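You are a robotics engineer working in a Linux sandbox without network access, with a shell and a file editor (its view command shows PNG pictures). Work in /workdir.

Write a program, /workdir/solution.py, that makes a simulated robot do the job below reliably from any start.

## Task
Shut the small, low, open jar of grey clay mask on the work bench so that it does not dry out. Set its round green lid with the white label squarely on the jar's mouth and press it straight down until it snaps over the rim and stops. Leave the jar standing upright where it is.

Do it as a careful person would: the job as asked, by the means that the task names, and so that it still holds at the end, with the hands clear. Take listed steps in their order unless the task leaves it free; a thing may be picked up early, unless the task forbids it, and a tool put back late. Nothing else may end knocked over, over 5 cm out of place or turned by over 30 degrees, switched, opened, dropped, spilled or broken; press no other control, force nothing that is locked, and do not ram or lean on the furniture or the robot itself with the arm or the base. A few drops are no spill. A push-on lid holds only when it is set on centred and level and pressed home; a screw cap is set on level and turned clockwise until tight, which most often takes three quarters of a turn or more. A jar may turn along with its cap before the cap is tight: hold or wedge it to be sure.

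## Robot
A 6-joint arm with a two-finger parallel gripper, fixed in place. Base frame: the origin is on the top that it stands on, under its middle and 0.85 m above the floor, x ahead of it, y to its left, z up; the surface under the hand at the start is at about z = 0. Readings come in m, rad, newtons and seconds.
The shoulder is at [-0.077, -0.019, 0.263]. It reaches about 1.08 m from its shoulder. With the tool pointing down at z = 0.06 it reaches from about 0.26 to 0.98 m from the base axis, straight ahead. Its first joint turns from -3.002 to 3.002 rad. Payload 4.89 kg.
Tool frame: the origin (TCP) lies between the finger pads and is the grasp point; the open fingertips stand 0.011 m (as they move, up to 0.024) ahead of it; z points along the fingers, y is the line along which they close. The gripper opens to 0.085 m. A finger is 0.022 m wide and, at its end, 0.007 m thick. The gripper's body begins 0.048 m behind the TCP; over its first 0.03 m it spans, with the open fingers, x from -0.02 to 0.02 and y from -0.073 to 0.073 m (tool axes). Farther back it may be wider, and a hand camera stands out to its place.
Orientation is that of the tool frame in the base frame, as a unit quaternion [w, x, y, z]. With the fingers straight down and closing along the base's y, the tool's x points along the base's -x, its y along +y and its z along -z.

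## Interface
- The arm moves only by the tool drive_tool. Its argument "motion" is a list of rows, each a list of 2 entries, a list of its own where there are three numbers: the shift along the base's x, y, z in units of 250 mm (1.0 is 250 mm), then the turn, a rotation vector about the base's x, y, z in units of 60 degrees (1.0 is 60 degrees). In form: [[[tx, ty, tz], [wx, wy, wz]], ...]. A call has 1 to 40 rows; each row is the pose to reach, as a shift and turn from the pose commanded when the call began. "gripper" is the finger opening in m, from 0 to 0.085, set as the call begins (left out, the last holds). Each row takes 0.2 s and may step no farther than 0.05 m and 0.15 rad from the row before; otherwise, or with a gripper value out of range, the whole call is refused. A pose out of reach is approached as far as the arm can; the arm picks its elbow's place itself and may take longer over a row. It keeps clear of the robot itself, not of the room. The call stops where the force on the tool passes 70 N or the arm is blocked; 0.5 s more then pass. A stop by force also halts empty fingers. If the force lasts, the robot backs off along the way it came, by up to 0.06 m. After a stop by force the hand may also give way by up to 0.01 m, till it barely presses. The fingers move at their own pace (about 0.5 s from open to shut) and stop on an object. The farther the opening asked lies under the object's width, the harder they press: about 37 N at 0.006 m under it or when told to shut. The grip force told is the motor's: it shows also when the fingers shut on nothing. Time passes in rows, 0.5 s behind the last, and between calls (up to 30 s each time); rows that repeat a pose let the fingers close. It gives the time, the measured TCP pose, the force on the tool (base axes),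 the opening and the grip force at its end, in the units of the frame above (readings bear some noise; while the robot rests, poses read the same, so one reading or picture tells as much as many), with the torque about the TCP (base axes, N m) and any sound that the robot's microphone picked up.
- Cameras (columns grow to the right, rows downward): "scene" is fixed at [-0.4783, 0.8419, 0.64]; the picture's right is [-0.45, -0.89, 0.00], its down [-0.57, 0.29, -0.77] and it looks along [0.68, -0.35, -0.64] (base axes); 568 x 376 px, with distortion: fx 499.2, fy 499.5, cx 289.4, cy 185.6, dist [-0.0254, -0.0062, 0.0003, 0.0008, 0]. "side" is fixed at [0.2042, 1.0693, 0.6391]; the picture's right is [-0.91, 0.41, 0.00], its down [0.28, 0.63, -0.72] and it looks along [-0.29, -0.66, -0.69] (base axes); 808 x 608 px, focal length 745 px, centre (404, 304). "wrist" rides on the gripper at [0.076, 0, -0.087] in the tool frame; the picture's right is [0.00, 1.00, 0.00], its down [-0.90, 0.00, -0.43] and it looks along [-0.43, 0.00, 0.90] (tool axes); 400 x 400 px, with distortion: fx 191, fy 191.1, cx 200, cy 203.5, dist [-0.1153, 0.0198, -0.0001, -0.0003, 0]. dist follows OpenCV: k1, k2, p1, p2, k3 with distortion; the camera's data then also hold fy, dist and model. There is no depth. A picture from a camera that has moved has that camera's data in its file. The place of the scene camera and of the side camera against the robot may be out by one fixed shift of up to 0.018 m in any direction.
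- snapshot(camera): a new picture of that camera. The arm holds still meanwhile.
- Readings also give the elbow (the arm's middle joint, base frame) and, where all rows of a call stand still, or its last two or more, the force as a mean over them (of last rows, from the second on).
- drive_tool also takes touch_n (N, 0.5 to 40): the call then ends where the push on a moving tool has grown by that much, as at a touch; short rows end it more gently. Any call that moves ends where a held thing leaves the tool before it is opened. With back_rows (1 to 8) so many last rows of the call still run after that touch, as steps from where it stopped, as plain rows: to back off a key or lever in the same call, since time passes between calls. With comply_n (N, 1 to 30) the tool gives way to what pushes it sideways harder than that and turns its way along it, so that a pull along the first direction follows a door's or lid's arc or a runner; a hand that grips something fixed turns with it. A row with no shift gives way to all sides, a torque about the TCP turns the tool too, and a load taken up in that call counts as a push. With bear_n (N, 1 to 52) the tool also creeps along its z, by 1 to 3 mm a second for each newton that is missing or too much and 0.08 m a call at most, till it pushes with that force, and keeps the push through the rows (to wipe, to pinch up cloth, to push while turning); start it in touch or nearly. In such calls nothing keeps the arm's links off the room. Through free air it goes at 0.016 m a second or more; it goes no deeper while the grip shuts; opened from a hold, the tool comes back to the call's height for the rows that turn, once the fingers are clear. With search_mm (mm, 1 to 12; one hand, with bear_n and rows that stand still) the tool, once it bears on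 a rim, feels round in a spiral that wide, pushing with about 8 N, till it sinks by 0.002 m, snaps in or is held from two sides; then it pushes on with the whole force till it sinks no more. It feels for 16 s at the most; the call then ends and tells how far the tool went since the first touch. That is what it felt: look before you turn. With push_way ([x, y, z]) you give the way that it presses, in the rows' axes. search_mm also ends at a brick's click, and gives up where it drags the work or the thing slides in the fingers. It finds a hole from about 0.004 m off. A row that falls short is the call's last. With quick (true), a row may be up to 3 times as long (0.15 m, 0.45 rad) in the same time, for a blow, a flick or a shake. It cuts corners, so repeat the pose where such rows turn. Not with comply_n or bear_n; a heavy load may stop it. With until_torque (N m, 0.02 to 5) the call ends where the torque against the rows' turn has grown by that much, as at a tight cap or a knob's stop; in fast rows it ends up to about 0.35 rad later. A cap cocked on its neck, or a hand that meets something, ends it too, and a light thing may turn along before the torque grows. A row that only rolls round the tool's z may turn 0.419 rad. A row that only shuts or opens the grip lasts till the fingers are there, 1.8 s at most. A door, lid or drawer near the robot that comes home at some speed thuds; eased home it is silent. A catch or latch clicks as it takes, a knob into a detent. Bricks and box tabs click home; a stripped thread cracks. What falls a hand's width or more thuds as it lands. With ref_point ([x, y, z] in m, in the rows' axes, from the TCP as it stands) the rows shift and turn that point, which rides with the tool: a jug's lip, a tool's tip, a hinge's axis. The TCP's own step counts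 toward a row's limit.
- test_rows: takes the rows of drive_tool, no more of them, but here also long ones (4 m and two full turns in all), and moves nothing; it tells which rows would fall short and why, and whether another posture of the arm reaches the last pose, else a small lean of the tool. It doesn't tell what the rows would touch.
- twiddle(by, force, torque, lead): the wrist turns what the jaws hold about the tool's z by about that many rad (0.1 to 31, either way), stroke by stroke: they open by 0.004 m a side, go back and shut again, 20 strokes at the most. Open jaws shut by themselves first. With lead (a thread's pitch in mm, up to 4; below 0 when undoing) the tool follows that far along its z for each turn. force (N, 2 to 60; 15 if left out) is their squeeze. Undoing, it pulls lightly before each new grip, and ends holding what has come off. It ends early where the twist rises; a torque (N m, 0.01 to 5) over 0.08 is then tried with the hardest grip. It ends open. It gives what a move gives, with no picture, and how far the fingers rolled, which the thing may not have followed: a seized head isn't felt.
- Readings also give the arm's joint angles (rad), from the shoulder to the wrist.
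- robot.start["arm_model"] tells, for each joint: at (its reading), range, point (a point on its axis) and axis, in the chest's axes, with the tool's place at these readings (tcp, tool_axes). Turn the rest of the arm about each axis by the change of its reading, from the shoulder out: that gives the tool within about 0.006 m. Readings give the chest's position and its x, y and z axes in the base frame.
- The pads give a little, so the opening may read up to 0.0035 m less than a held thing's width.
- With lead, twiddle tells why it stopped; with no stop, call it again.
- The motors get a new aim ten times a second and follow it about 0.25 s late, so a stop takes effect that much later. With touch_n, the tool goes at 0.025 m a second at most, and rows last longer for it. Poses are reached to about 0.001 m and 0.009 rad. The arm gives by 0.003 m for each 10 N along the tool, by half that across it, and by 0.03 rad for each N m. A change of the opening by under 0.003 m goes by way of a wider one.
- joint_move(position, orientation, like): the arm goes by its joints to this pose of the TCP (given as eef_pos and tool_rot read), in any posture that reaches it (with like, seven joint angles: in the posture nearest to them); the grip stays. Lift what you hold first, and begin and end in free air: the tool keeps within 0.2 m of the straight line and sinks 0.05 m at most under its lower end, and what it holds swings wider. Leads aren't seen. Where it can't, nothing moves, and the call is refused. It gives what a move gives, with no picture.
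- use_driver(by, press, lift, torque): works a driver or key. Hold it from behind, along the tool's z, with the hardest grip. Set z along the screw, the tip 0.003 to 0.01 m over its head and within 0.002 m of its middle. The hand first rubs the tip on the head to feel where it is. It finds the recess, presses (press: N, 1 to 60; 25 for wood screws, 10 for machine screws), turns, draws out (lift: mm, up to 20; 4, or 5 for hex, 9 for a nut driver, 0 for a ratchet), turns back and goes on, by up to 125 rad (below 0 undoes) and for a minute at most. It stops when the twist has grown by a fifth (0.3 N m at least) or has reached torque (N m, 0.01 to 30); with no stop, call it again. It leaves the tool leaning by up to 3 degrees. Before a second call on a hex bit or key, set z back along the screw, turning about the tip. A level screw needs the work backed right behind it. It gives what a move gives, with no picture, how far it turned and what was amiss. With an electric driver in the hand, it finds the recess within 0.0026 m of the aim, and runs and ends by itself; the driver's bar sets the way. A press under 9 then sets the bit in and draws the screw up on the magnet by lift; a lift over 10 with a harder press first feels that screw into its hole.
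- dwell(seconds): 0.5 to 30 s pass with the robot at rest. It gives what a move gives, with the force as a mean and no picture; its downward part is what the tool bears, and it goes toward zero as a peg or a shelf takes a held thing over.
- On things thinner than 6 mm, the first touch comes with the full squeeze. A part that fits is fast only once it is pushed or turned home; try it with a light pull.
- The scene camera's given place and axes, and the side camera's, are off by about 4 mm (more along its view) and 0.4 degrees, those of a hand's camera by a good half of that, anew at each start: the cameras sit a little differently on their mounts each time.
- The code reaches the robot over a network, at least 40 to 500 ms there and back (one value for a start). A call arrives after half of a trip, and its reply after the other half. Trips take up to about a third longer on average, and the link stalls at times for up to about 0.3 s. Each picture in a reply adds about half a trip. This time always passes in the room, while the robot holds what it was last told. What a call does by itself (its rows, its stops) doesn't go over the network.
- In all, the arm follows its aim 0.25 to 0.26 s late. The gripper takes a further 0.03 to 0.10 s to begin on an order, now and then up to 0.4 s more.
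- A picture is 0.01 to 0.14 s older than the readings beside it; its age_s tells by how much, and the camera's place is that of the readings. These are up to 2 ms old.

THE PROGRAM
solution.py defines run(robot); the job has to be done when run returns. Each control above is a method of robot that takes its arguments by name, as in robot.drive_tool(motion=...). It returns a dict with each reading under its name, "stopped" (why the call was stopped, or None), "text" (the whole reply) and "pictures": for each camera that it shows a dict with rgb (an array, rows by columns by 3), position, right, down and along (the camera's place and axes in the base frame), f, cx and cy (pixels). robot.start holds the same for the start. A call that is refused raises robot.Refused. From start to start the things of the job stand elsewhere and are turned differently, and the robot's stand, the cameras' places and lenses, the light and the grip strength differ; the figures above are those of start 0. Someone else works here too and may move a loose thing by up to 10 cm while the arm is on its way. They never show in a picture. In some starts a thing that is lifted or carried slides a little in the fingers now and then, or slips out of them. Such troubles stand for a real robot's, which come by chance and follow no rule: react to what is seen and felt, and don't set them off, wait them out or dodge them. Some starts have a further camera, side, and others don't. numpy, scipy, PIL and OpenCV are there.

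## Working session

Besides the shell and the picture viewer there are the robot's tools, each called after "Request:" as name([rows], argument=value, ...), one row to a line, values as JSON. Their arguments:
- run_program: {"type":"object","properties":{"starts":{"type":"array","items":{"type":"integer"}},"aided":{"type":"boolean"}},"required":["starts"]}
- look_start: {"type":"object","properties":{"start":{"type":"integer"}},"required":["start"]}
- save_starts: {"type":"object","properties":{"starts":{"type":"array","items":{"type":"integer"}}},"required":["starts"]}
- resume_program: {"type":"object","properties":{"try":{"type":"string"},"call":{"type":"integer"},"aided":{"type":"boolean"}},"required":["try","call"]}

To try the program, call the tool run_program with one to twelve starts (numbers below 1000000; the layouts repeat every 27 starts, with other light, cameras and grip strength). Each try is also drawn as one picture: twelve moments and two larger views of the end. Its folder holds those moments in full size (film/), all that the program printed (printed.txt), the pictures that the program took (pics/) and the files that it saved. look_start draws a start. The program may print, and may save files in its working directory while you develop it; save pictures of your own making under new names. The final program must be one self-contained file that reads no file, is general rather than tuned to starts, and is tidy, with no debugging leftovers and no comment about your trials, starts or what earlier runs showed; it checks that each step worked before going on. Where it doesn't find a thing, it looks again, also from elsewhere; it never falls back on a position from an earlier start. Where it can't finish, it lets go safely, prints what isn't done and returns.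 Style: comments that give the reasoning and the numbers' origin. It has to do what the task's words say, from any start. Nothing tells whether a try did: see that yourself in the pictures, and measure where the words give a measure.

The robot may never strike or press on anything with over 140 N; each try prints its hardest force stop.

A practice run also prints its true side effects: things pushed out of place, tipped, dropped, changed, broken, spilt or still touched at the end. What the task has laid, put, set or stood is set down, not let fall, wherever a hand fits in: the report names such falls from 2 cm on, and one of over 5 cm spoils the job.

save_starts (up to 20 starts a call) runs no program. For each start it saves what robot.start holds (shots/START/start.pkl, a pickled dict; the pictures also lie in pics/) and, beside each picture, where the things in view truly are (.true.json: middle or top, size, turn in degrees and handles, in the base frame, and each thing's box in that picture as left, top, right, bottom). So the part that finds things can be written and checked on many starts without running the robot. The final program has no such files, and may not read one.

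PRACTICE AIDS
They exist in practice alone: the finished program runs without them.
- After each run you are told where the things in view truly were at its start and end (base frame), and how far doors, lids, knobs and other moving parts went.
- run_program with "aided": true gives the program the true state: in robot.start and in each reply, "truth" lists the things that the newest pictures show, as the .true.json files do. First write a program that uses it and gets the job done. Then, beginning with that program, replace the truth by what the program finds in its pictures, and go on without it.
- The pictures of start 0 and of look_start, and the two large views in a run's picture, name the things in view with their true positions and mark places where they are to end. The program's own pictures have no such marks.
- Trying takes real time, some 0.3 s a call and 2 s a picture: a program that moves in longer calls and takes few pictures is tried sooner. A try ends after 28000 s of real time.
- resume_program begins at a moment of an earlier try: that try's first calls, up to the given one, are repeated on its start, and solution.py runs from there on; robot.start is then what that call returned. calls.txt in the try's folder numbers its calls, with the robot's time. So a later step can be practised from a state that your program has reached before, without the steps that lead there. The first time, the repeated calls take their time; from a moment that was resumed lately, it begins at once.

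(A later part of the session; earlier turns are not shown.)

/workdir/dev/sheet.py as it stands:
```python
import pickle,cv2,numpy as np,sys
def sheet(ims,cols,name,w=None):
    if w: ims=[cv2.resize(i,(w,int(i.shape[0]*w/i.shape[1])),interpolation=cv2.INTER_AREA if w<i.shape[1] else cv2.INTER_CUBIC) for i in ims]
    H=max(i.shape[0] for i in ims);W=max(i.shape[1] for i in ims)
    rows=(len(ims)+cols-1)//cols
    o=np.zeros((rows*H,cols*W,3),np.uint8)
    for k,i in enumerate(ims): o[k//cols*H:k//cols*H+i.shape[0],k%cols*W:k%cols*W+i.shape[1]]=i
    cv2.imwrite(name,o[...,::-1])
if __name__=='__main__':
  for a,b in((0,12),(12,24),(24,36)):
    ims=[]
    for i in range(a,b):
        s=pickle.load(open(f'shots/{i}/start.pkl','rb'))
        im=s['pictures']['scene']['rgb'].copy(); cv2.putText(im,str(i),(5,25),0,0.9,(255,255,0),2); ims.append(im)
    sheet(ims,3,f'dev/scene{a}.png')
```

View /workdir/dev/w.png

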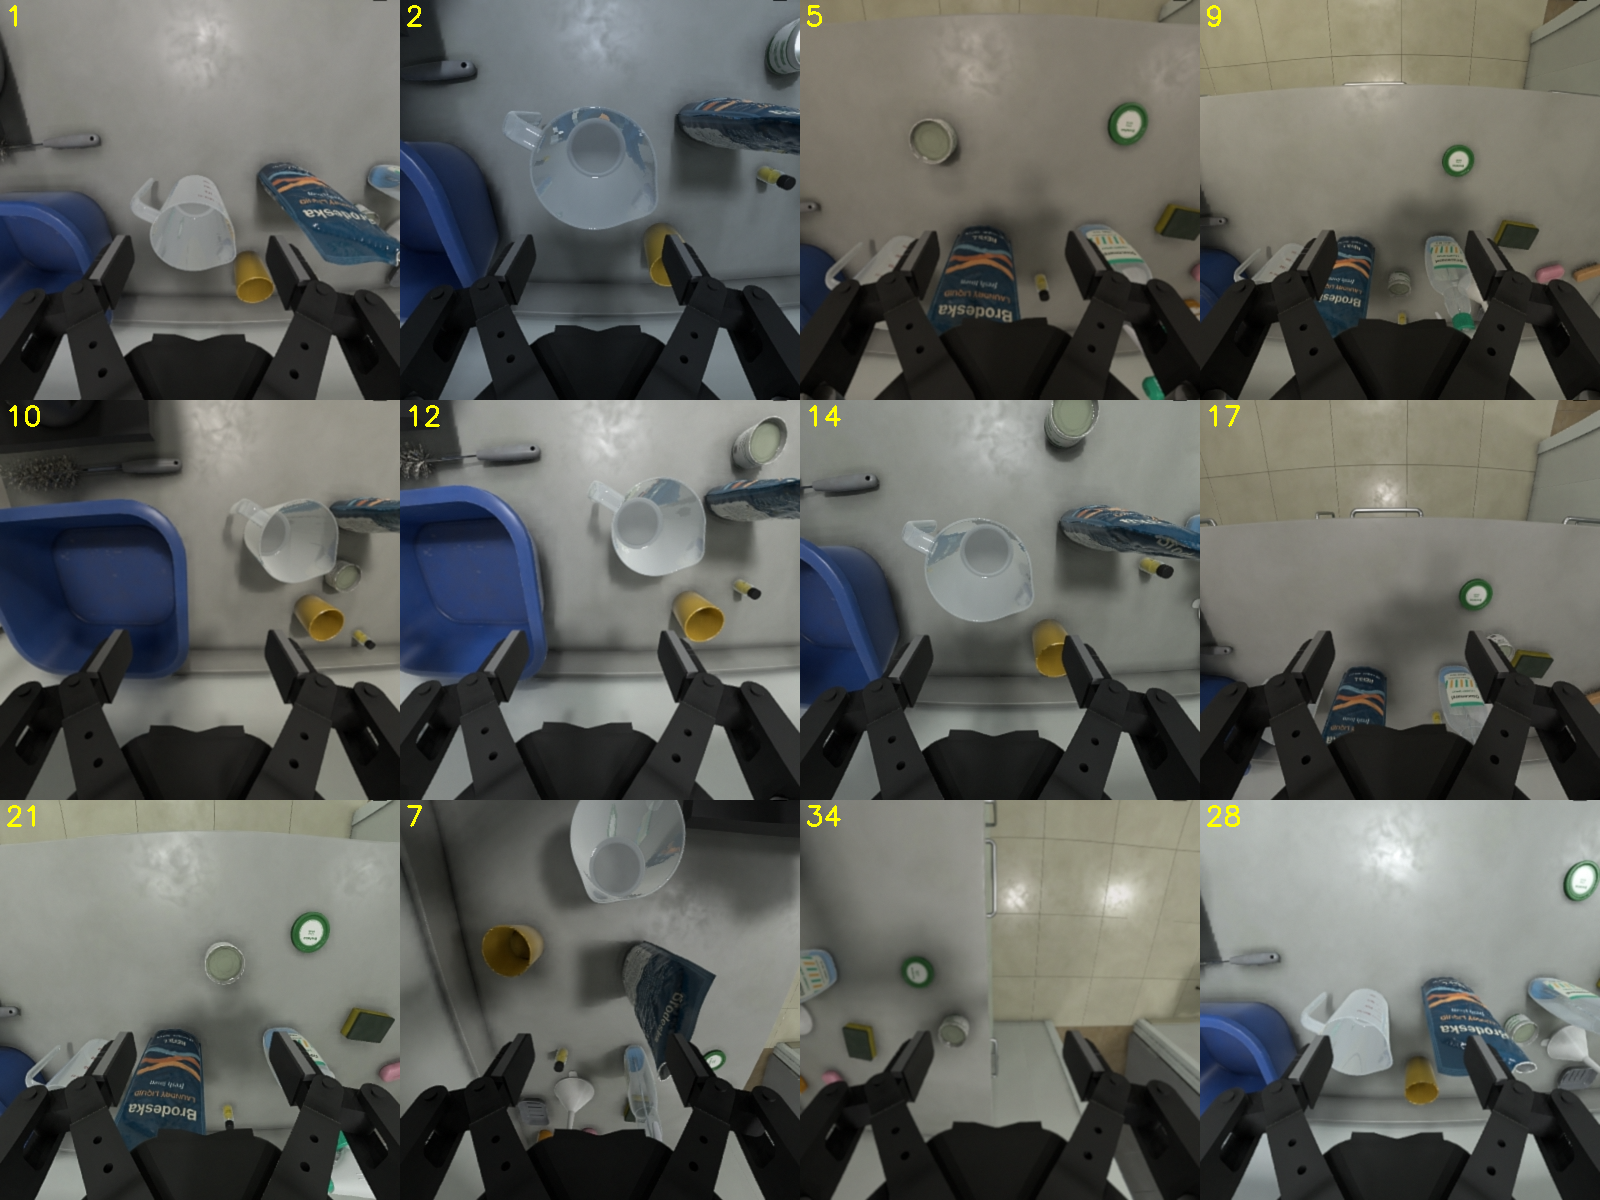

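```bash
cd /workdir; cat > dev/base.py <<'E'
import numpy as np, cv2, pickle
from scipy.spatial.transform import Rotation as Rot
def down(yaw):
    c,s=np.cos(yaw),np.sin(yaw)
    return Rot.from_matrix(np.array([[c,s,0],[s,-c,0],[0,0,-1.]]).T)
class A:
    def __init__(s,robot):
        s.r=robot; s.last=robot.start; s.log=[robot.start]
    @property
    def p(s): return np.array(s.last['eef_pos'])
    @property
    def R(s):
        w,x,y,z=s.last['tool_rot']; return Rot.from_quat([x,y,z,w])
    def note(s,r,tag=''):
        s.log.append(r)
        if 'eef_pos' in r: s.last=r
        print(len(s.log)-1,tag,'|',' ; '.join(l for l in r['text'].split('\n') if not l.startswith(('chest','elbow'))),list(r.get('pictures',{})))
        return r
    def go(s,p,R=None,step=0.04,tag='',**k):
        d=np.array(p)-s.p; w=np.zeros(3) if R is None else (R*s.R.inv()).as_rotvec()
        n=int(max(1,np.ceil(np.linalg.norm(d)/step),np.ceil(np.linalg.norm(w)/0.14)))
        rows=[[list(d*i/n/0.25),list(w*i/n/np.radians(60))] for i in range(1,n+1)]
        return s.note(s.r.drive_tool(motion=rows,**k),tag)
    def rel(s,d,n=1,tag='',**k):
        rows=[[list(np.array(d)*i/n/0.25),[0,0,0]] for i in range(1,n+1)]
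        return s.note(s.r.drive_tool(motion=rows,**k),tag)
    def snap(s,c): return s.note(s.r.snapshot(camera=c),'snap '+c)
    def save(s): pickle.dump(s.log,open('log.pkl','wb'))
E
cat dev/base.py > solution.py; cat >> solution.py <<'E'
def run(robot):
    a=A(robot)
    try:
        print(robot.start.get('truth'))
        lid=np.array([0.02,0.82]); jar=np.array([0.048,0.501])
        R=down(np.pi)
        a.go([*lid,0.2],R,tag='above')
        a.snap('wrist'); a.snap('scene'); a.snap('side')
        a.go([*lid,0.08],R); a.snap('wrist')
        a.go([*lid,0.04],R); a.snap('wrist')
        a.rel([0,0,-0.035],12,touch_n=4,tag='touch open')
        a.rel([0,0,0.008],2)
        a.rel([0,0,0],4,gripper=0.066,tag='grip')
        a.snap('wrist'); a.snap('scene'); a.snap('side')
        a.rel([0,0,0.08],4,tag='lift')
        a.snap('wrist'); a.snap('scene'); a.snap('side')
        a.go([*jar,0.10],R); a.snap('wrist')
        a.go([*jar,0.075],R); a.snap('wrist')
        a.rel([0,0,-0.03],15,touch_n=3,tag='touch jar')
        a.snap('wrist'); a.snap('scene'); a.snap('side')
        for i in range(14):
            r=a.rel([0,0,-0.0015],2,tag='push')
            if r['contact_force'][2]>55: break
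        a.snap('wrist'); a.snap('scene'); a.snap('side')
        a.rel([0,0,0],4,gripper=0.085,tag='open')
        a.rel([0,0,0.08],4,tag='lift')
        a.snap('wrist'); a.snap('scene'); a.snap('side')
        print(a.last.get('truth'))
    finally: a.save()
E
```

```text
(no output)
```

Request:
run_program(starts=[5], aided=true)

```text
start 5: the program ran to its end; ended at 36 s after 48 calls; force stops 0; side effects: none; picture: runs/003_start5/film.png
truly, at the start (base frame, m): clay mask jar middle [0.048, 0.501, 0.025], turned -177.0 degrees; spray nozzle middle [0.24, 0.752, 0.27], turned to 90.0 degrees (shut 0.0, open 90.0); open refill pouch middle [0.25, 0.57, 0.126], turned 82.0 degrees; trigger middle [0.24, 0.766, 0.238], turned to -0.0 degrees (shut 0.0, open 19.0); spray head middle [0.24, 0.799, 0.149], turned -90.0 degrees; spray bottle middle [0.24, 0.8, 0.119], turned -90.0 degrees; lid middle [0.02, 0.82, 0.005], turned -90.0 degrees; measuring jug middle [0.29, 0.38, 0.073], turned -120.0 degrees; vial cap middle [0.369, 0.7, 0.054], turned -90.0 degrees; oil vial middle [0.369, 0.7, 0.029], turned -90.0 degrees; middle bench drawer middle [0.072, 0.63, -0.138], slid to 0.0 (shut 0.0, open 0.34); plastic tumbler middle [0.47, 0.52, 0.046], turned -90.0 degrees
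truly, at the end (base frame, m): clay mask jar middle [0.047, 0.504, 0.025], turned -173.0 degrees; lid middle [0.047, 0.504, 0.048], turned -89.0 degrees; open refill pouch middle [0.25, 0.57, 0.126], turned 82.0 degrees; measuring jug middle [0.29, 0.38, 0.073], turned -120.0 degrees; middle bench drawer middle [0.072, 0.63, -0.138], slid to 0.0 (shut 0.0, open 0.34); trigger middle [0.24, 0.766, 0.238], turned to -0.0 degrees (shut 0.0, open 19.0); spray nozzle middle [0.24, 0.752, 0.27], turned to 90.0 degrees (shut 0.0, open 90.0); spray bottle middle [0.24, 0.8, 0.119], turned -90.0 degrees; spray head middle [0.24, 0.799, 0.149], turned -90.0 degrees; vial cap middle [0.369, 0.7, 0.054], turned -90.0 degrees; oil vial middle [0.369, 0.7, 0.029], turned -90.0 degrees; plastic tumbler middle [0.47, 0.52, 0.046], turned -90.0 degrees
truly, parts that move: spray nozzle turns from 0 (shut) to 90 (open) degrees: 90 at the start, 90 to 90 on the way, 90 at the end; trigger turns from 0 (shut) to 19 (open) degrees: -0 at the start, -0 to -0 on the way, -0 at the end; middle bench drawer slides from 0 (shut) to 340 (open) mm: 0 at the start, 0 to 0 on the way, 0 at the end; left bench drawer slides from 0 (shut) to 340 (open) mm: 0 at the start, 0 to 0 on the way, 0 at the end; right bench drawer slides from 0 (shut) to 340 (open) mm: 0 at the start, 0 to 0 on the way, 0 at the end
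02, 0.04, 0.01] ; opening: 0.0849 ; finger_force: 0.1 ; joint angles: [1.328, 0.482, 0.0, 2.162, 2.655, 1.571, 1.321] ; joints allow a turn about the tool's z of: [1.745, -4.363] []
45 lift | time: 35.2 ; eef_pos: [0.046, 0.5024, 0.1235] ; tool_rot: [0.001, -0.004, 1.0, -0.001] ; contact_force: [-0.1, 0.9, 0.1] ; wrist_torque: [-0.02, -0.02, -0.02] ; opening: 0.0849 ; finger_force: 0.1 ; joint angles: [1.33, 0.319, 0.0, 2.126, 2.443, 1.574, 1.323] ; joints allow a turn about the tool's z of: [1.745, -4.363] []
46 snap wrist | taken ['wrist']
47 snap scene | taken ['scene']
48 snap side | taken ['side']
[{'name': 'clay mask jar', 'centre': [0.047, 0.504, 0.025], 'size': [0.064, 0.064, 0.049], 'yaw': -173.0, 'tilt': 0, 'foot_top_z': [0.0, 0.049]}, {'name': 'lid', 'centre': [0.047, 0.504, 0.048], 'size': [0.072, 0.072, 0.01], 'yaw': -89.0, 'tilt': 0, 'foot_top_z': [0.044, 0.053]}, {'name': 'open refill pouch', 'centre': [0.25, 0.57, 0.126], 'size': [0.126, 0.056, 0.251], 'yaw': 82.0, 'tilt': 0, 'foot_top_z': [0.0, 0.251]}, {'name': 'measuring jug', 'centre': [0.29, 0.38, 0.073], 'size': [0.173, 0.12, 0.145], 'yaw': -120.0, 'tilt': 0, 'foot_top_z': [0.0, 0.145], 'handles': [[0.25, 0.31, 0.08]]}, {'name': 'middle bench drawer', 'centre': [0.072, 0.63, -0.138], 'handles': [[-0.144, 0.63, -0.11]], 'moves': 'slides', 'axis': [-1.0, 0.0, 0.0], 'now': 0.0, 'shut_open': [0.0, 0.34]}, {'name': 'trigger', 'centre': [0.24, 0.766, 0.238], 'handles': [[0.24, 0.76, 0.222]], 'moves': 'turns', 'axis': [1.0, 0.0, 0.0], 'pivot': [0.24, 0.77, 0.262], 'now': -0.0, 'shut_open': [0.0, 19.0]}, {'name': 'spray nozzle', 'centre': [0.24, 0.752, 0.27], 'handles': [[0.24, 0.751, 0.27]], 'moves': 'turns', 'axis': [0.0, -1.0, 0.0], 'pivot': [0.24, 0.759, 0.27], 'now': 90.0, 'shut_open': [0.0, 90.0]}, {'name':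 'spray bottle', 'centre': [0.24, 0.8, 0.119], 'size': [0.095, 0.053, 0.238], 'yaw': -90.0, 'tilt': 0, 'foot_top_z': [0.0, 0.238]}, {'name': 'spray head', 'centre': [0.24, 0.799, 0.149], 'size': [0.081, 0.034, 0.275], 'yaw': -90.0, 'tilt': 0, 'foot_top_z': [0.012, 0.287]}, {'name': 'vial cap', 'centre': [0.369, 0.7, 0.054], 'size': [0.022, 0.022, 0.016], 'yaw': -90.0, 'tilt': 0, 'foot_top_z': [0.046, 0.062]}, {'name': 'oil vial', 'centre': [0.369, 0.7, 0.029], 'size': [0.027, 0.027, 0.058], 'yaw': -90.0, 'tilt': 0, 'foot_top_z': [0.0, 0.058]}, {'name': 'plastic tumbler', 'centre': [0.47, 0.52, 0.046], 'size': [0.08, 0.078, 0.092], 'yaw': -90.0, 'tilt': 0, 'foot_top_z': [0.0, 0.092]}]
```

```bash
cd /workdir; ls runs/003_start5 runs/003_start5/pics | head -30; grep -v snap runs/003_start5/printed.txt | sed -n '2,$p' | sed 's/joint angles.*joints allow[^;]*//' | cut -c1-330 | head -40
```

```text
runs/003_start5:
calls.txt
film
film.png
log.pkl
pics
printed.txt
solution.py

runs/003_start5/pics:
000_scene.json
000_scene.png
000_side.json
000_side.png
000_wrist.json
000_wrist.png
002_wrist.json
002_wrist.png
003_scene.json
003_scene.png
004_side.json
004_side.png
006_wrist.json
006_wrist.png
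008_wrist.json
008_wrist.png
013_wrist.json
013_wrist.png
014_scene.json
014_scene.png
1 above | time: 1.8 ; eef_pos: [0.022, 0.8232, 0.1971] ; tool_rot: [0.001, 0.0, 1.0, -0.003] ; contact_force: [0.0, 1.1, -0.1] ; wrist_torque: [-0.02, -0.07, -0.02] ; opening: 0.0851 ; finger_force: 0.0 ; 
5  | time: 3.3 ; eef_pos: [0.0194, 0.8176, 0.0821] ; tool_rot: [0.0, 0.0, 1.0, 0.004] ; contact_force: [0.4, -1.0, 0.3] ; wrist_torque: [0.03, -0.01, -0.02] ; opening: 0.0851 ; finger_force: 0.1 ; 
7  | time: 4.4 ; eef_pos: [0.0184, 0.8192, 0.0417] ; tool_rot: [0.0, 0.0, 1.0, -0.001] ; contact_force: [0.8, 1.0, 0.8] ; wrist_torque: [-0.01, 0.01, -0.05] ; opening: 0.0851 ; finger_force: 0.0 ; 
9 touch open | time: 7.7 ; eef_pos: [0.0188, 0.8205, 0.0108] ; tool_rot: [0.0, 0.001, 1.0, -0.001] ; contact_force: [1.1, -0.8, 1.2] ; wrist_torque: [0.03, -0.01, -0.04] ; opening: 0.0851 ; finger_force: 0.3 ; ; stopped in row 12: the force on the tool changed by as much as was asked; the commanded pose now lies on the row's lin
10  | time: 8.6 ; eef_pos: [0.0197, 0.8193, 0.0185] ; tool_rot: [-0.001, 0.001, 1.0, -0.001] ; contact_force: [-0.2, 0.4, 0.2] ; wrist_torque: [0.0, -0.01, -0.02] ; opening: 0.0851 ; finger_force: 0.1 ; 
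11 grip | time: 10.2 ; eef_pos: [0.0197, 0.8192, 0.0187] ; tool_rot: [-0.001, 0.001, 1.0, -0.001] ; contact_force: [0.3, 0.1, 0.2] ; mean force: [-0.23, -0.14, 0.24] ; wrist_torque: [0.01, -0.04, -0.02] ; opening: 0.0722 ; finger_force: 25.3 ; 
15 lift | time: 11.9 ; eef_pos: [0.0195, 0.821, 0.0964] ; tool_rot: [-0.001, 0.001, 1.0, -0.001] ; contact_force: [0.7, 0.7, -0.1] ; wrist_torque: [-0.02, 0.01, 0.0] ; opening: 0.0722 ; finger_force: 25.4 ; 
19  | time: 14.6 ; eef_pos: [0.0488, 0.4979, 0.1043] ; tool_rot: [-0.001, 0.001, 1.0, -0.001] ; contact_force: [-1.6, 0.0, -0.6] ; wrist_torque: [-0.04, 0.0, 0.03] ; opening: 0.0722 ; finger_force: 25.4 ; 
21  | time: 15.5 ; eef_pos: [0.0471, 0.5018, 0.0753] ; tool_rot: [0.0, 0.0, 1.0, -0.001] ; contact_force: [0.9, 1.0, 0.4] ; wrist_torque: [0.0, 0.03, 0.0] ; opening: 0.0722 ; finger_force: 25.4 ; 
23 touch jar | time: 17.2 ; eef_pos: [0.0463, 0.5021, 0.0673] ; tool_rot: [0.0, 0.0, 1.0, -0.002] ; contact_force: [-0.1, 0.9, 1.3] ; wrist_torque: [0.0, 0.02, -0.01] ; opening: 0.0722 ; finger_force: 25.4 ; ; stopped in row 5: the force on the tool changed by as much as was asked; the commanded pose now lies on the row's line, 
27 push | time: 18.5 ; eef_pos: [0.0463, 0.5022, 0.0672] ; tool_rot: [0.0, 0.001, 1.0, -0.002] ; contact_force: [0.1, -0.3, 2.1] ; wrist_torque: [-0.06, -0.02, 0.0] ; opening: 0.0722 ; finger_force: 25.8 ; 
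28 push | time: 19.5 ; eef_pos: [0.0466, 0.5016, 0.0671] ; tool_rot: [0.002, -0.003, 1.0, -0.001] ; contact_force: [-2.2, -0.7, 8.8] ; wrist_torque: [-0.29, -0.04, -0.08] ; opening: 0.0722 ; finger_force: 25.7 ; 
29 push | time: 20.5 ; eef_pos: [0.0461, 0.5026, 0.0666] ; tool_rot: [0.003, -0.003, 1.0, -0.004] ; contact_force: [-0.8, -3.6, 11.6] ; wrist_torque: [-0.49, -0.01, 0.01] ; opening: 0.0722 ; finger_force: 26.1 ; 
30 push | time: 21.6 ; eef_pos: [0.0462, 0.5026, 0.0659] ; tool_rot: [0.002, -0.003, 1.0, -0.004] ; contact_force: [-1.3, -1.3, 14.3] ; wrist_torque: [-0.48, -0.04, -0.03] ; opening: 0.0722 ; finger_force: 26.0 ; 
31 push | time: 22.5 ; eef_pos: [0.0468, 0.5024, 0.0647] ; tool_rot: [0.002, -0.003, 1.0, -0.004] ; contact_force: [-2.1, -1.4, 13.9] ; wrist_torque: [-0.47, 0.01, -0.05] ; opening: 0.0722 ; finger_force: 25.8 ; 
33 push | time: 24.5 ; eef_pos: [0.0462, 0.5039, 0.0602] ; tool_rot: [0.002, -0.003, 1.0, 0.01] ; contact_force: [1.4, 0.7, 8.7] ; wrist_torque: [0.26, 0.0, -0.04] ; opening: 0.0722 ; finger_force: 26.0 ; 
34 push | time: 25.5 ; eef_pos: [0.0462, 0.5038, 0.0602] ; tool_rot: [0.002, -0.003, 1.0, 0.01] ; contact_force: [1.0, 0.1, 11.8] ; wrist_torque: [0.34, 0.01, -0.02] ; opening: 0.0722 ; finger_force: 26.0 ; 
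35 push | time: 26.4 ; eef_pos: [0.0465, 0.5033, 0.0596] ; tool_rot: [0.001, -0.004, 1.0, 0.01] ; contact_force: [-2.7, 0.1, 14.4] ; wrist_torque: [0.29, 0.06, 0.04] ; opening: 0.0722 ; finger_force: 25.9 ; 
36 push | time: 27.4 ; eef_pos: [0.0468, 0.5035, 0.059] ; tool_rot: [0.001, -0.003, 1.0, 0.007] ; contact_force: [-0.5, -3.3, 16.4] ; wrist_torque: [0.15, 0.07, 0.01] ; opening: 0.0722 ; finger_force: 26.2 ; 
37 push | time: 28.4 ; eef_pos: [0.0468, 0.5036, 0.0586] ; tool_rot: [0.002, -0.003, 1.0, 0.004] ; contact_force: [-1.4, -1.3, 20.4] ; wrist_torque: [0.0, 0.01, 0.0] ; opening: 0.0722 ; finger_force: 25.9 ; 
38 push | time: 29.4 ; eef_pos: [0.0467, 0.5035, 0.0579] ; tool_rot: [0.002, -0.003, 1.0, 0.004] ; contact_force: [-1.6, -2.0, 22.1] ; wrist_torque: [-0.11, 0.02, 0.0] ; opening: 0.0722 ; finger_force: 26.2 ; 
39 push | time: 30.4 ; eef_pos: [0.047, 0.504, 0.0548] ; tool_rot: [0.002, -0.003, 1.0, 0.005] ; contact_force: [-1.5, -2.2, 21.5] ; wrist_torque: [-0.07, 0.02, -0.05] ; opening: 0.0722 ; finger_force: 26.2 ; 
40 push | time: 31.3 ; eef_pos: [0.0473, 0.504, 0.0543] ; tool_rot: [0.002, -0.003, 1.0, 0.005] ; contact_force: [-1.3, -2.5, 21.3] ; wrist_torque: [-0.05, 0.0, 0.01] ; opening: 0.0722 ; finger_force: 25.6 ; 
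44 open | time: 33.8 ; eef_pos: [0.0473, 0.5041, 0.0543] ; tool_rot: [0.002, -0.003, 1.0, 0.005] ; contact_force: [0.1, 0.5, 0.4] ; mean force: [-0.16, -0.08, 0.19] ; wrist_torque: [-0.02, 0.04, 0.01] ; opening: 0.0849 ; finger_force: 0.1 ; 
45 lift | time: 35.2 ; eef_pos: [0.046, 0.5024, 0.1235] ; tool_rot: [0.001, -0.004, 1.0, -0.001] ; contact_force: [-0.1, 0.9, 0.1] ; wrist_torque: [-0.02, -0.02, -0.02] ; opening: 0.0849 ; finger_force: 0.1 ; 
[{'name': 'clay mask jar', 'centre': [0.047, 0.504, 0.025], 'size': [0.064, 0.064, 0.049], 'yaw': -173.0, 'tilt': 0, 'foot_top_z': [0.0, 0.049]}, {'name': 'lid', 'centre': [0.047, 0.504, 0.048], 'size': [0.072, 0.072, 0.01], 'yaw': -89.0, 'tilt': 0, 'foot_top_z': [0.044, 0.053]}, {'name': 'open refill pouch', 'centre': [0.25, 0.
```

View /workdir/runs/003_start5/film.png

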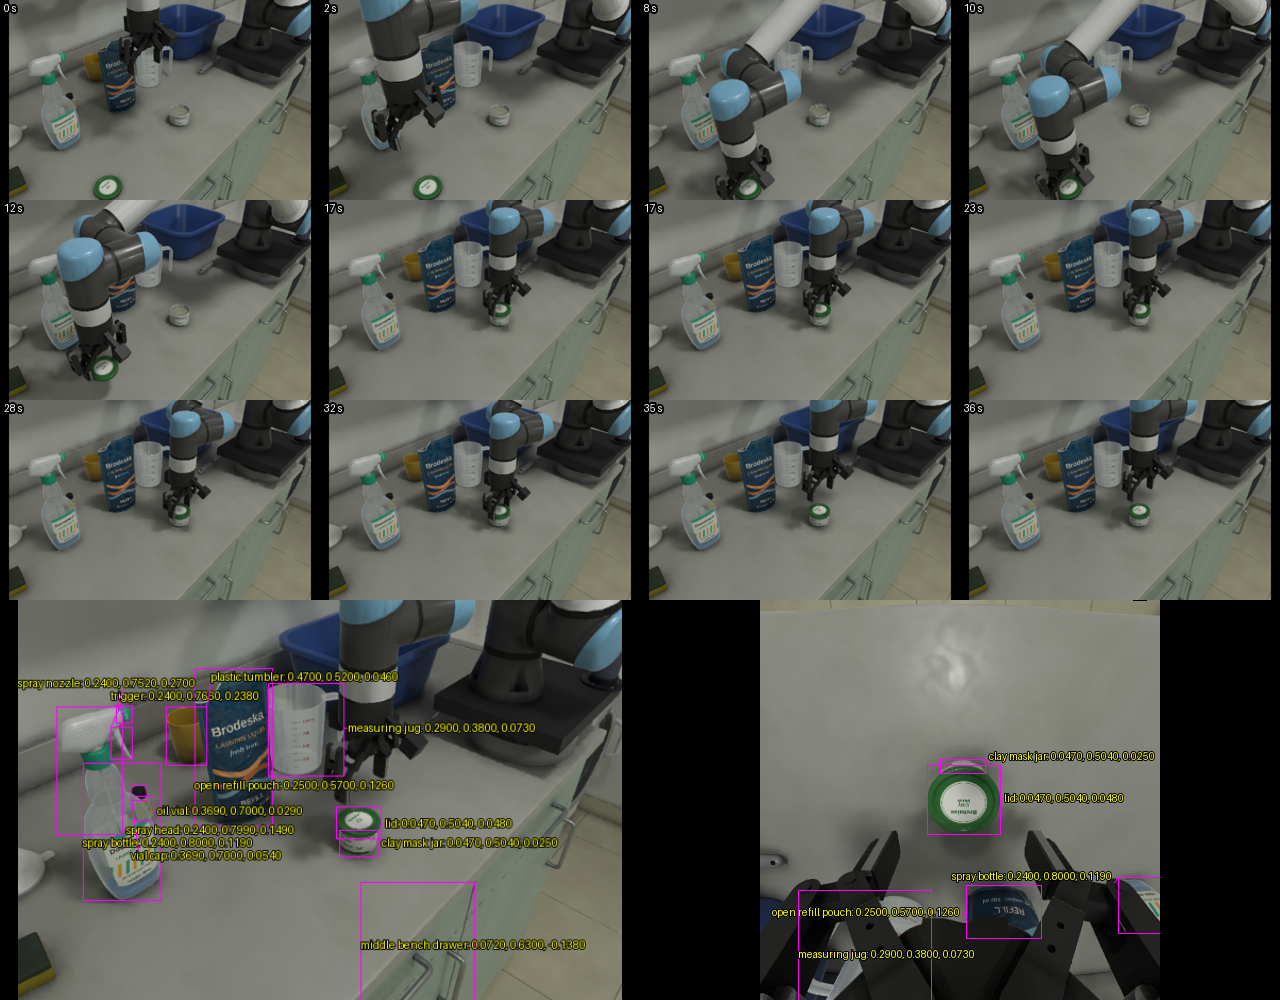

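```bash
cd /workdir; grep -E '^(9|23|32|39) ' runs/003_start5/printed.txt; python3 - <<'E'
import sys; sys.path.insert(0,'dev')
from sheet import *
L=pickle.load(open('runs/003_start5/log.pkl','rb'))
print(L[32].keys()); print(L[2].keys()); print({k:v for k,v in L[2]['pictures']['wrist'].items() if k!='rgb'})
ims=[]
for i,r in enumerate(L):
    if 'wrist' in r.get('pictures',{}) and i>0:
        im=r['pictures']['wrist']['rgb'].copy(); cv2.putText(im,str(i),(5,25),0,0.9,(255,255,0),2); ims.append(im)
        print(i,[(t['centre'],t['foot_top_z'],t['tilt']) for t in r.get('truth',[]) if t['name'] in('lid','clay mask jar')])
sheet(ims[:12],4,'dev/w.png')
E
```

```text
9 touch open | time: 7.7 ; eef_pos: [0.0188, 0.8205, 0.0108] ; tool_rot: [0.0, 0.001, 1.0, -0.001] ; contact_force: [1.1, -0.8, 1.2] ; wrist_torque: [0.03, -0.01, -0.04] ; opening: 0.0851 ; finger_force: 0.3 ; joint angles: [1.457, 1.091, 0.0, 1.033, 2.122, 1.571, 1.457] ; joints allow a turn about the tool's z of: [1.571, -4.363] ; stopped in row 12: the force on the tool changed by as much as was asked; the commanded pose now lies on the row's line, as far along as the tool got []
23 touch jar | time: 17.2 ; eef_pos: [0.0463, 0.5021, 0.0673] ; tool_rot: [0.0, 0.0, 1.0, -0.002] ; contact_force: [-0.1, 0.9, 1.3] ; wrist_torque: [0.0, 0.02, -0.01] ; opening: 0.0722 ; finger_force: 25.4 ; joint angles: [1.328, 0.447, 0.0, 2.155, 2.601, 1.571, 1.328] ; joints allow a turn about the tool's z of: [1.745, -4.363] ; stopped in row 5: the force on the tool changed by as much as was asked; the commanded pose now lies on the row's line, as far along as the tool got []
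32 push | time: 23.5 ; eef_pos: [0.0464, 0.5042, 0.0603] ; tool_rot: [0.001, -0.003, 1.0, 0.007] ; contact_force: [0.8, -1.0, 8.3] ; wrist_torque: [0.25, 0.0, -0.03] ; opening: 0.0722 ; finger_force: 26.1 ; joint angles: [1.328, 0.466, 0.0, 2.164, 2.644, 1.569, 1.321] ; joints allow a turn about the tool's z of: [1.745, -4.363] ; heard: snap []
39 push | time: 30.4 ; eef_pos: [0.047, 0.504, 0.0548] ; tool_rot: [0.002, -0.003, 1.0, 0.005] ; contact_force: [-1.5, -2.2, 21.5] ; wrist_torque: [-0.07, 0.02, -0.05] ; opening: 0.0722 ; finger_force: 26.2 ; joint angles: [1.328, 0.48, 0.0, 2.164, 2.653, 1.571, 1.321] ; joints allow a turn about the tool's z of: [1.745, -4.363] []
dict_keys(['stopped', 'text', 'time', 'eef_pos', 'tool_rot', 'contact_force', 'wrist_torque', 'opening', 'finger_force', 'joint angles', 'elbow', "joints allow a turn about the tool's z of", 'chest position', 'chest axes', 'heard', 'truth', 'pictures'])
dict_keys(['stopped', 'text', 'taken', 'truth', 'pictures'])
{'position': array([-0.054 ,  0.8235,  0.285 ]), 'right': array([-5.0e-04,  1.0e+00, -4.2e-03]), 'down': array([0.9029, 0.0022, 0.4299]), 'along': array([ 0.4299, -0.0036, -0.9029]), 'f': 191.0, 'cx': 200.0, 'cy': 203.5, 'fy': 191.1, 'dist': array([-1.153e-01,  1.980e-02, -1.000e-04, -3.000e-04,  0.000e+00]), 'model': 'radial', 'age_s': 0.119}
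2 [([0.048, 0.501, 0.025], [0.0, 0.049], 0), ([0.02, 0.82, 0.005], [0.0, 0.01], 0)]
6 [([0.048, 0.501, 0.025], [0.0, 0.049], 0), ([0.02, 0.82, 0.005], [0.0, 0.01], 0)]
8 [([0.048, 0.501, 0.025], [0.0, 0.049], 0), ([0.02, 0.82, 0.005], [0.0, 0.01], 0)]
12 [([0.048, 0.501, 0.025], [0.0, 0.049], 0), ([0.02, 0.819, 0.005], [0.0, 0.01], 0)]
16 [([0.048, 0.501, 0.025], [0.0, 0.049], 0), ([0.02, 0.821, 0.083], [0.078, 0.088], 0)]
20 [([0.048, 0.501, 0.025], [0.0, 0.049], 0), ([0.049, 0.498, 0.091], [0.086, 0.096], 0)]
22 [([0.048, 0.501, 0.025], [0.0, 0.049], 0), ([0.048, 0.502, 0.062], [0.057, 0.067], 0)]
24 [([0.048, 0.501, 0.025], [0.0, 0.049], 0), ([0.047, 0.502, 0.054], [0.049, 0.059], 0)]
41 [([0.047, 0.504, 0.024], [0.0, 0.049], 0), ([0.047, 0.504, 0.048], [0.043, 0.053], 0)]
46 [([0.047, 0.504, 0.025], [0.0, 0.049], 0), ([0.047, 0.504, 0.048], [0.044, 0.053], 0)]
```

View /workdir/dev/w.png

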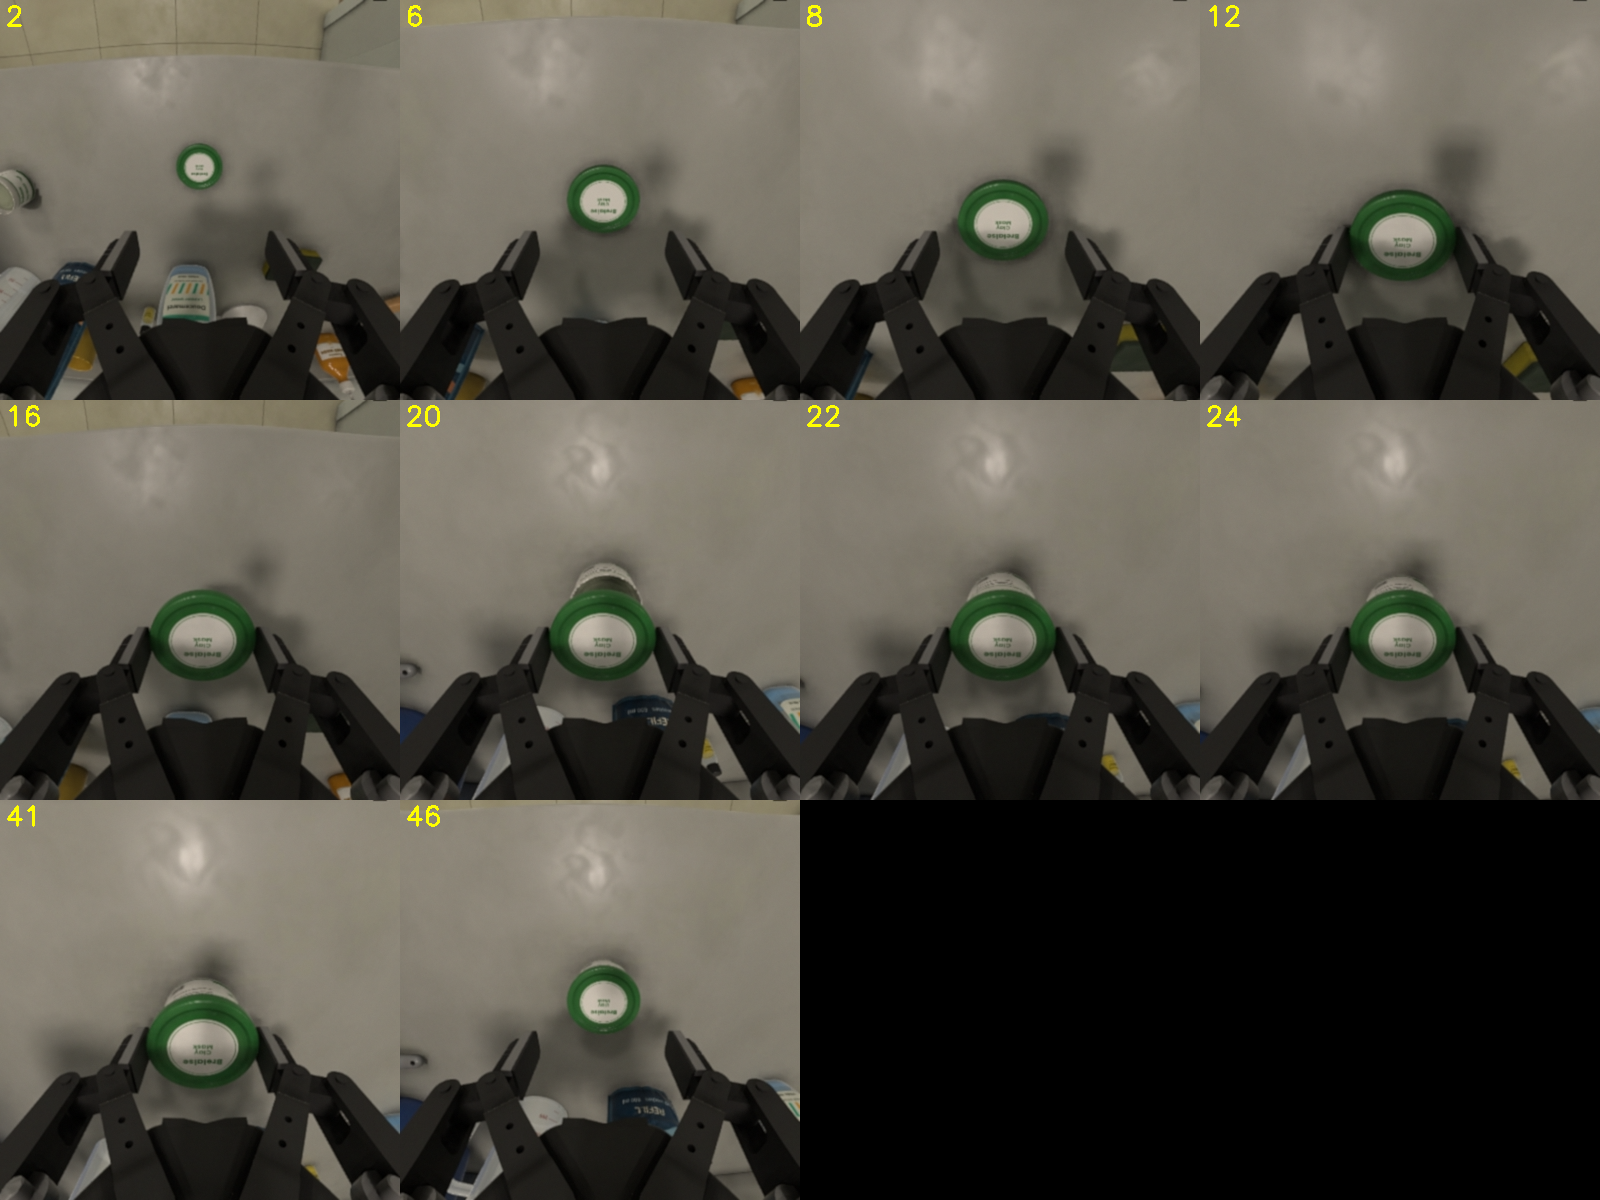

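```bash
cd /workdir; cat dev/base.py > solution.py; cat >> solution.py <<'E'
def run(robot):
    a=A(robot)
    try:
        R=down(np.pi)
        a.go([a.p[0],a.p[1],0.36],R)
        a.go([0.0,0.6,0.40],R)
        for tilt in (55,):
          Rt=Rot.from_rotvec([0,-np.radians(tilt),0])*R
          for p in ([0.05,0.6,0.40],[0.05,0.6,0.55],[0.05,0.75,0.45],[0.1,0.45,0.45]):
            a.go(p,Rt); a.snap('wrist')
        a.go([0.0,0.6,0.60],R); a.snap('wrist')
        a.go([0.2,0.6,0.60],R); a.snap('wrist')
        a.go([0.0,0.6,0.40],R)
        a.go([0.0,0.6,0.15],R); a.snap('scene'); a.snap('side')
        a.go([0.0,0.6,0.15],down(np.pi/2)); a.snap('scene'); a.snap('side')
        a.rel([0,0,0],4,gripper=0.0); a.snap('scene'); a.snap('side')
        print(robot.test_rows(motion=[[[0,0.5,0],[0,0,0]],[[0,2.5,0],[0,0,0]]]))
    finally: a.save()
E
```

```text
(no output)
```

Request:
run_program(starts=[5], aided=true)

```text
start 5: the program ran to its end; ended at 24 s after 25 calls; force stops 0; side effects: none; picture: runs/004_start5/film.png
truly, at the start (base frame, m): clay mask jar middle [0.048, 0.501, 0.025], turned -177.0 degrees; spray nozzle middle [0.24, 0.752, 0.27], turned to 90.0 degrees (shut 0.0, open 90.0); open refill pouch middle [0.25, 0.57, 0.126], turned 82.0 degrees; trigger middle [0.24, 0.766, 0.238], turned to -0.0 degrees (shut 0.0, open 19.0); spray head middle [0.24, 0.799, 0.149], turned -90.0 degrees; spray bottle middle [0.24, 0.8, 0.119], turned -90.0 degrees; lid middle [0.02, 0.82, 0.005], turned -90.0 degrees; measuring jug middle [0.29, 0.38, 0.073], turned -120.0 degrees; vial cap middle [0.369, 0.7, 0.054], turned -90.0 degrees; oil vial middle [0.369, 0.7, 0.029], turned -90.0 degrees; middle bench drawer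 middle [0.072, 0.63, -0.138], slid to 0.0 (shut 0.0, open 0.34); plastic tumbler middle [0.47, 0.52, 0.046], turned -90.0 degrees
truly, at the end (base frame, m): clay mask jar middle [0.048, 0.501, 0.025], turned -177.0 degrees; open refill pouch middle [0.25, 0.57, 0.126], turned 82.0 degrees; lid middle [0.02, 0.82, 0.005], turned -90.0 degrees; middle bench drawer middle [0.072, 0.63, -0.138], slid to 0.0 (shut 0.0, open 0.34); trigger middle [0.24, 0.766, 0.238], turned to -0.0 degrees (shut 0.0, open 19.0); spray nozzle middle [0.24, 0.752, 0.27], turned to 90.0 degrees (shut 0.0, open 90.0); spray bottle middle [0.24, 0.8, 0.119], turned -90.0 degrees; spray head middle [0.24, 0.799, 0.149], turned -90.0 degrees; measuring jug middle [0.29, 0.38, 0.073], turned -120.0 degrees; vial cap middle [0.369, 0.7, 0.054], turned -90.0 degrees; oil vial middle [0.369, 0.7, 0.029], turned -90.0 degrees
truly, parts that move: spray nozzle turns from 0 (shut) to 90 (open) degrees: 90 at the start, 90 to 90 on the way, 90 at the end; trigger turns from 0 (shut) to 19 (open) degrees: -0 at the start, -0 to -0 on the way, -0 at the end; middle bench drawer slides from 0 (shut) to 340 (open) mm: 0 at the start, 0 to 0 on the way, 0 at the end
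006, 0.1509] ; tool_rot: [0.002, 0.707, 0.707, 0.003] ; contact_force: [-0.3, -0.9, -0.6] ; mean force: [0.17, 0.02, 0.09] ; wrist_torque: [0.03, 0.01, -0.02] ; opening: 0.0 ; finger_force: 23.8 ; joint angles: [1.452, 0.457, 0.0, 1.81, 2.271, 1.578, 3.023] ; joints allow a turn about the tool's z of: [0.0, -5.934] []
23 snap scene | taken ['scene']
24 snap side | taken ['side']
{'stopped': None, 'text': 'would fall short: row 2 (row 2: joint 3, 6 at its end (1 is at the shoulder); short by 0.312 m and 0.0 rad; no clear posture reaches the last pose from here)', 'would fall short': 'row 2 (row 2: joint 3, 6 at its end (1 is at the shoulder); short by 0.312 m and 0.0 rad; no clear posture reaches the last pose from here)', 'truth': [{'name': 'clay mask jar', 'centre': [0.048, 0.501, 0.025], 'size': [0.064, 0.064, 0.049], 'yaw': -177.0, 'tilt': 0, 'foot_top_z': [0.0, 0.049]}, {'name': 'open refill pouch', 'centre': [0.25, 0.57, 0.126], 'size': [0.126, 0.056, 0.251], 'yaw': 82.0, 'tilt': 0, 'foot_top_z': [0.0, 0.251]}, {'name': 'lid', 'centre': [0.02, 0.82, 0.005], 'size': [0.072, 0.072, 0.01], 'yaw': -90.0, 'tilt': 0, 'foot_top_z': [0.0, 0.01]}, {'name': 'middle bench drawer', 'centre': [0.072, 0.63, -0.138], 'handles': [[-0.144, 0.63, -0.11]], 'moves': 'slides', 'axis': [-1.0, 0.0, 0.0], 'now': 0.0, 'shut_open': [0.0, 0.34]}, {'name': 'trigger', 'centre': [0.24, 0.766, 0.238], 'handles': [[0.24, 0.76, 0.222]], 'moves': 'turns', 'axis': [1.0, 0.0, 0.0], 'pivot': [0.24, 0.77, 0.262], 'now': -0.0, 'shut_open': [0.0, 19.0]}, {'name': 'spray nozzle', 'centre': [0.24, 0.752, 0.27], 'handles': [[0.24, 0.751, 0.27]], 'moves': 'turns', 'axis': [0.0, -1.0, 0.0], 'pivot': [0.24, 0.759, 0.27], 'now': 90.0, 'shut_open': [0.0, 90.0]}, {'name': 'spray bottle', 'centre': [0.24, 0.8, 0.119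], 'size': [0.095, 0.053, 0.238], 'yaw': -90.0, 'tilt': 0, 'foot_top_z': [0.0, 0.238]}, {'name': 'spray head', 'centre': [0.24, 0.799, 0.149], 'size': [0.081, 0.034, 0.275], 'yaw': -90.0, 'tilt': 0, 'foot_top_z': [0.012, 0.287]}, {'name': 'measuring jug', 'centre': [0.29, 0.38, 0.073], 'size': [0.173, 0.12, 0.145], 'yaw': -120.0, 'tilt': 0, 'foot_top_z': [0.0, 0.145], 'handles': [[0.25, 0.31, 0.08]]}, {'name': 'vial cap', 'centre': [0.369, 0.7, 0.054], 'size': [0.022, 0.022, 0.016], 'yaw': -90.0, 'tilt': 0, 'foot_top_z': [0.046, 0.062]}, {'name': 'oil vial', 'centre': [0.369, 0.7, 0.029], 'size': [0.027, 0.027, 0.058], 'yaw': -90.0, 'tilt': 0, 'foot_top_z': [0.0, 0.058]}], 'pictures': {}}
```

```bash
cd /workdir; python3 - <<'E'
import sys; sys.path.insert(0,'dev')
from sheet import *
L=pickle.load(open('runs/004_start5/log.pkl','rb'))
ims=[]
for i,r in enumerate(L):
    if 'wrist' in r.get('pictures',{}) and i>0:
        im=r['pictures']['wrist']['rgb'].copy(); cv2.putText(im,str(i),(5,25),0,0.9,(255,255,0),2); ims.append(im)
        print(i,r['pictures']['wrist']['position'],[(t['name'],t['centre'],t.get('size')) for t in r['truth'] if t['centre'][2]>0.3 or t['centre'][0]>0.48 or t['centre'][1]>0.85])
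sheet(ims[:12],3,'dev/w.png',500)
E
```

```text
4 [-0.066   0.6008  0.3919] []
6 [-0.0654  0.5998  0.5394] []
8 [-0.0617  0.7538  0.4396] []
10 [-0.0155  0.4445  0.4359] []
12 [-0.0761  0.6041  0.691 ] []
14 [0.1223 0.5973 0.6889] [('junior shampoo bottle', [0.52, 0.82, 0.589], [0.076, 0.044, 0.195])]
```

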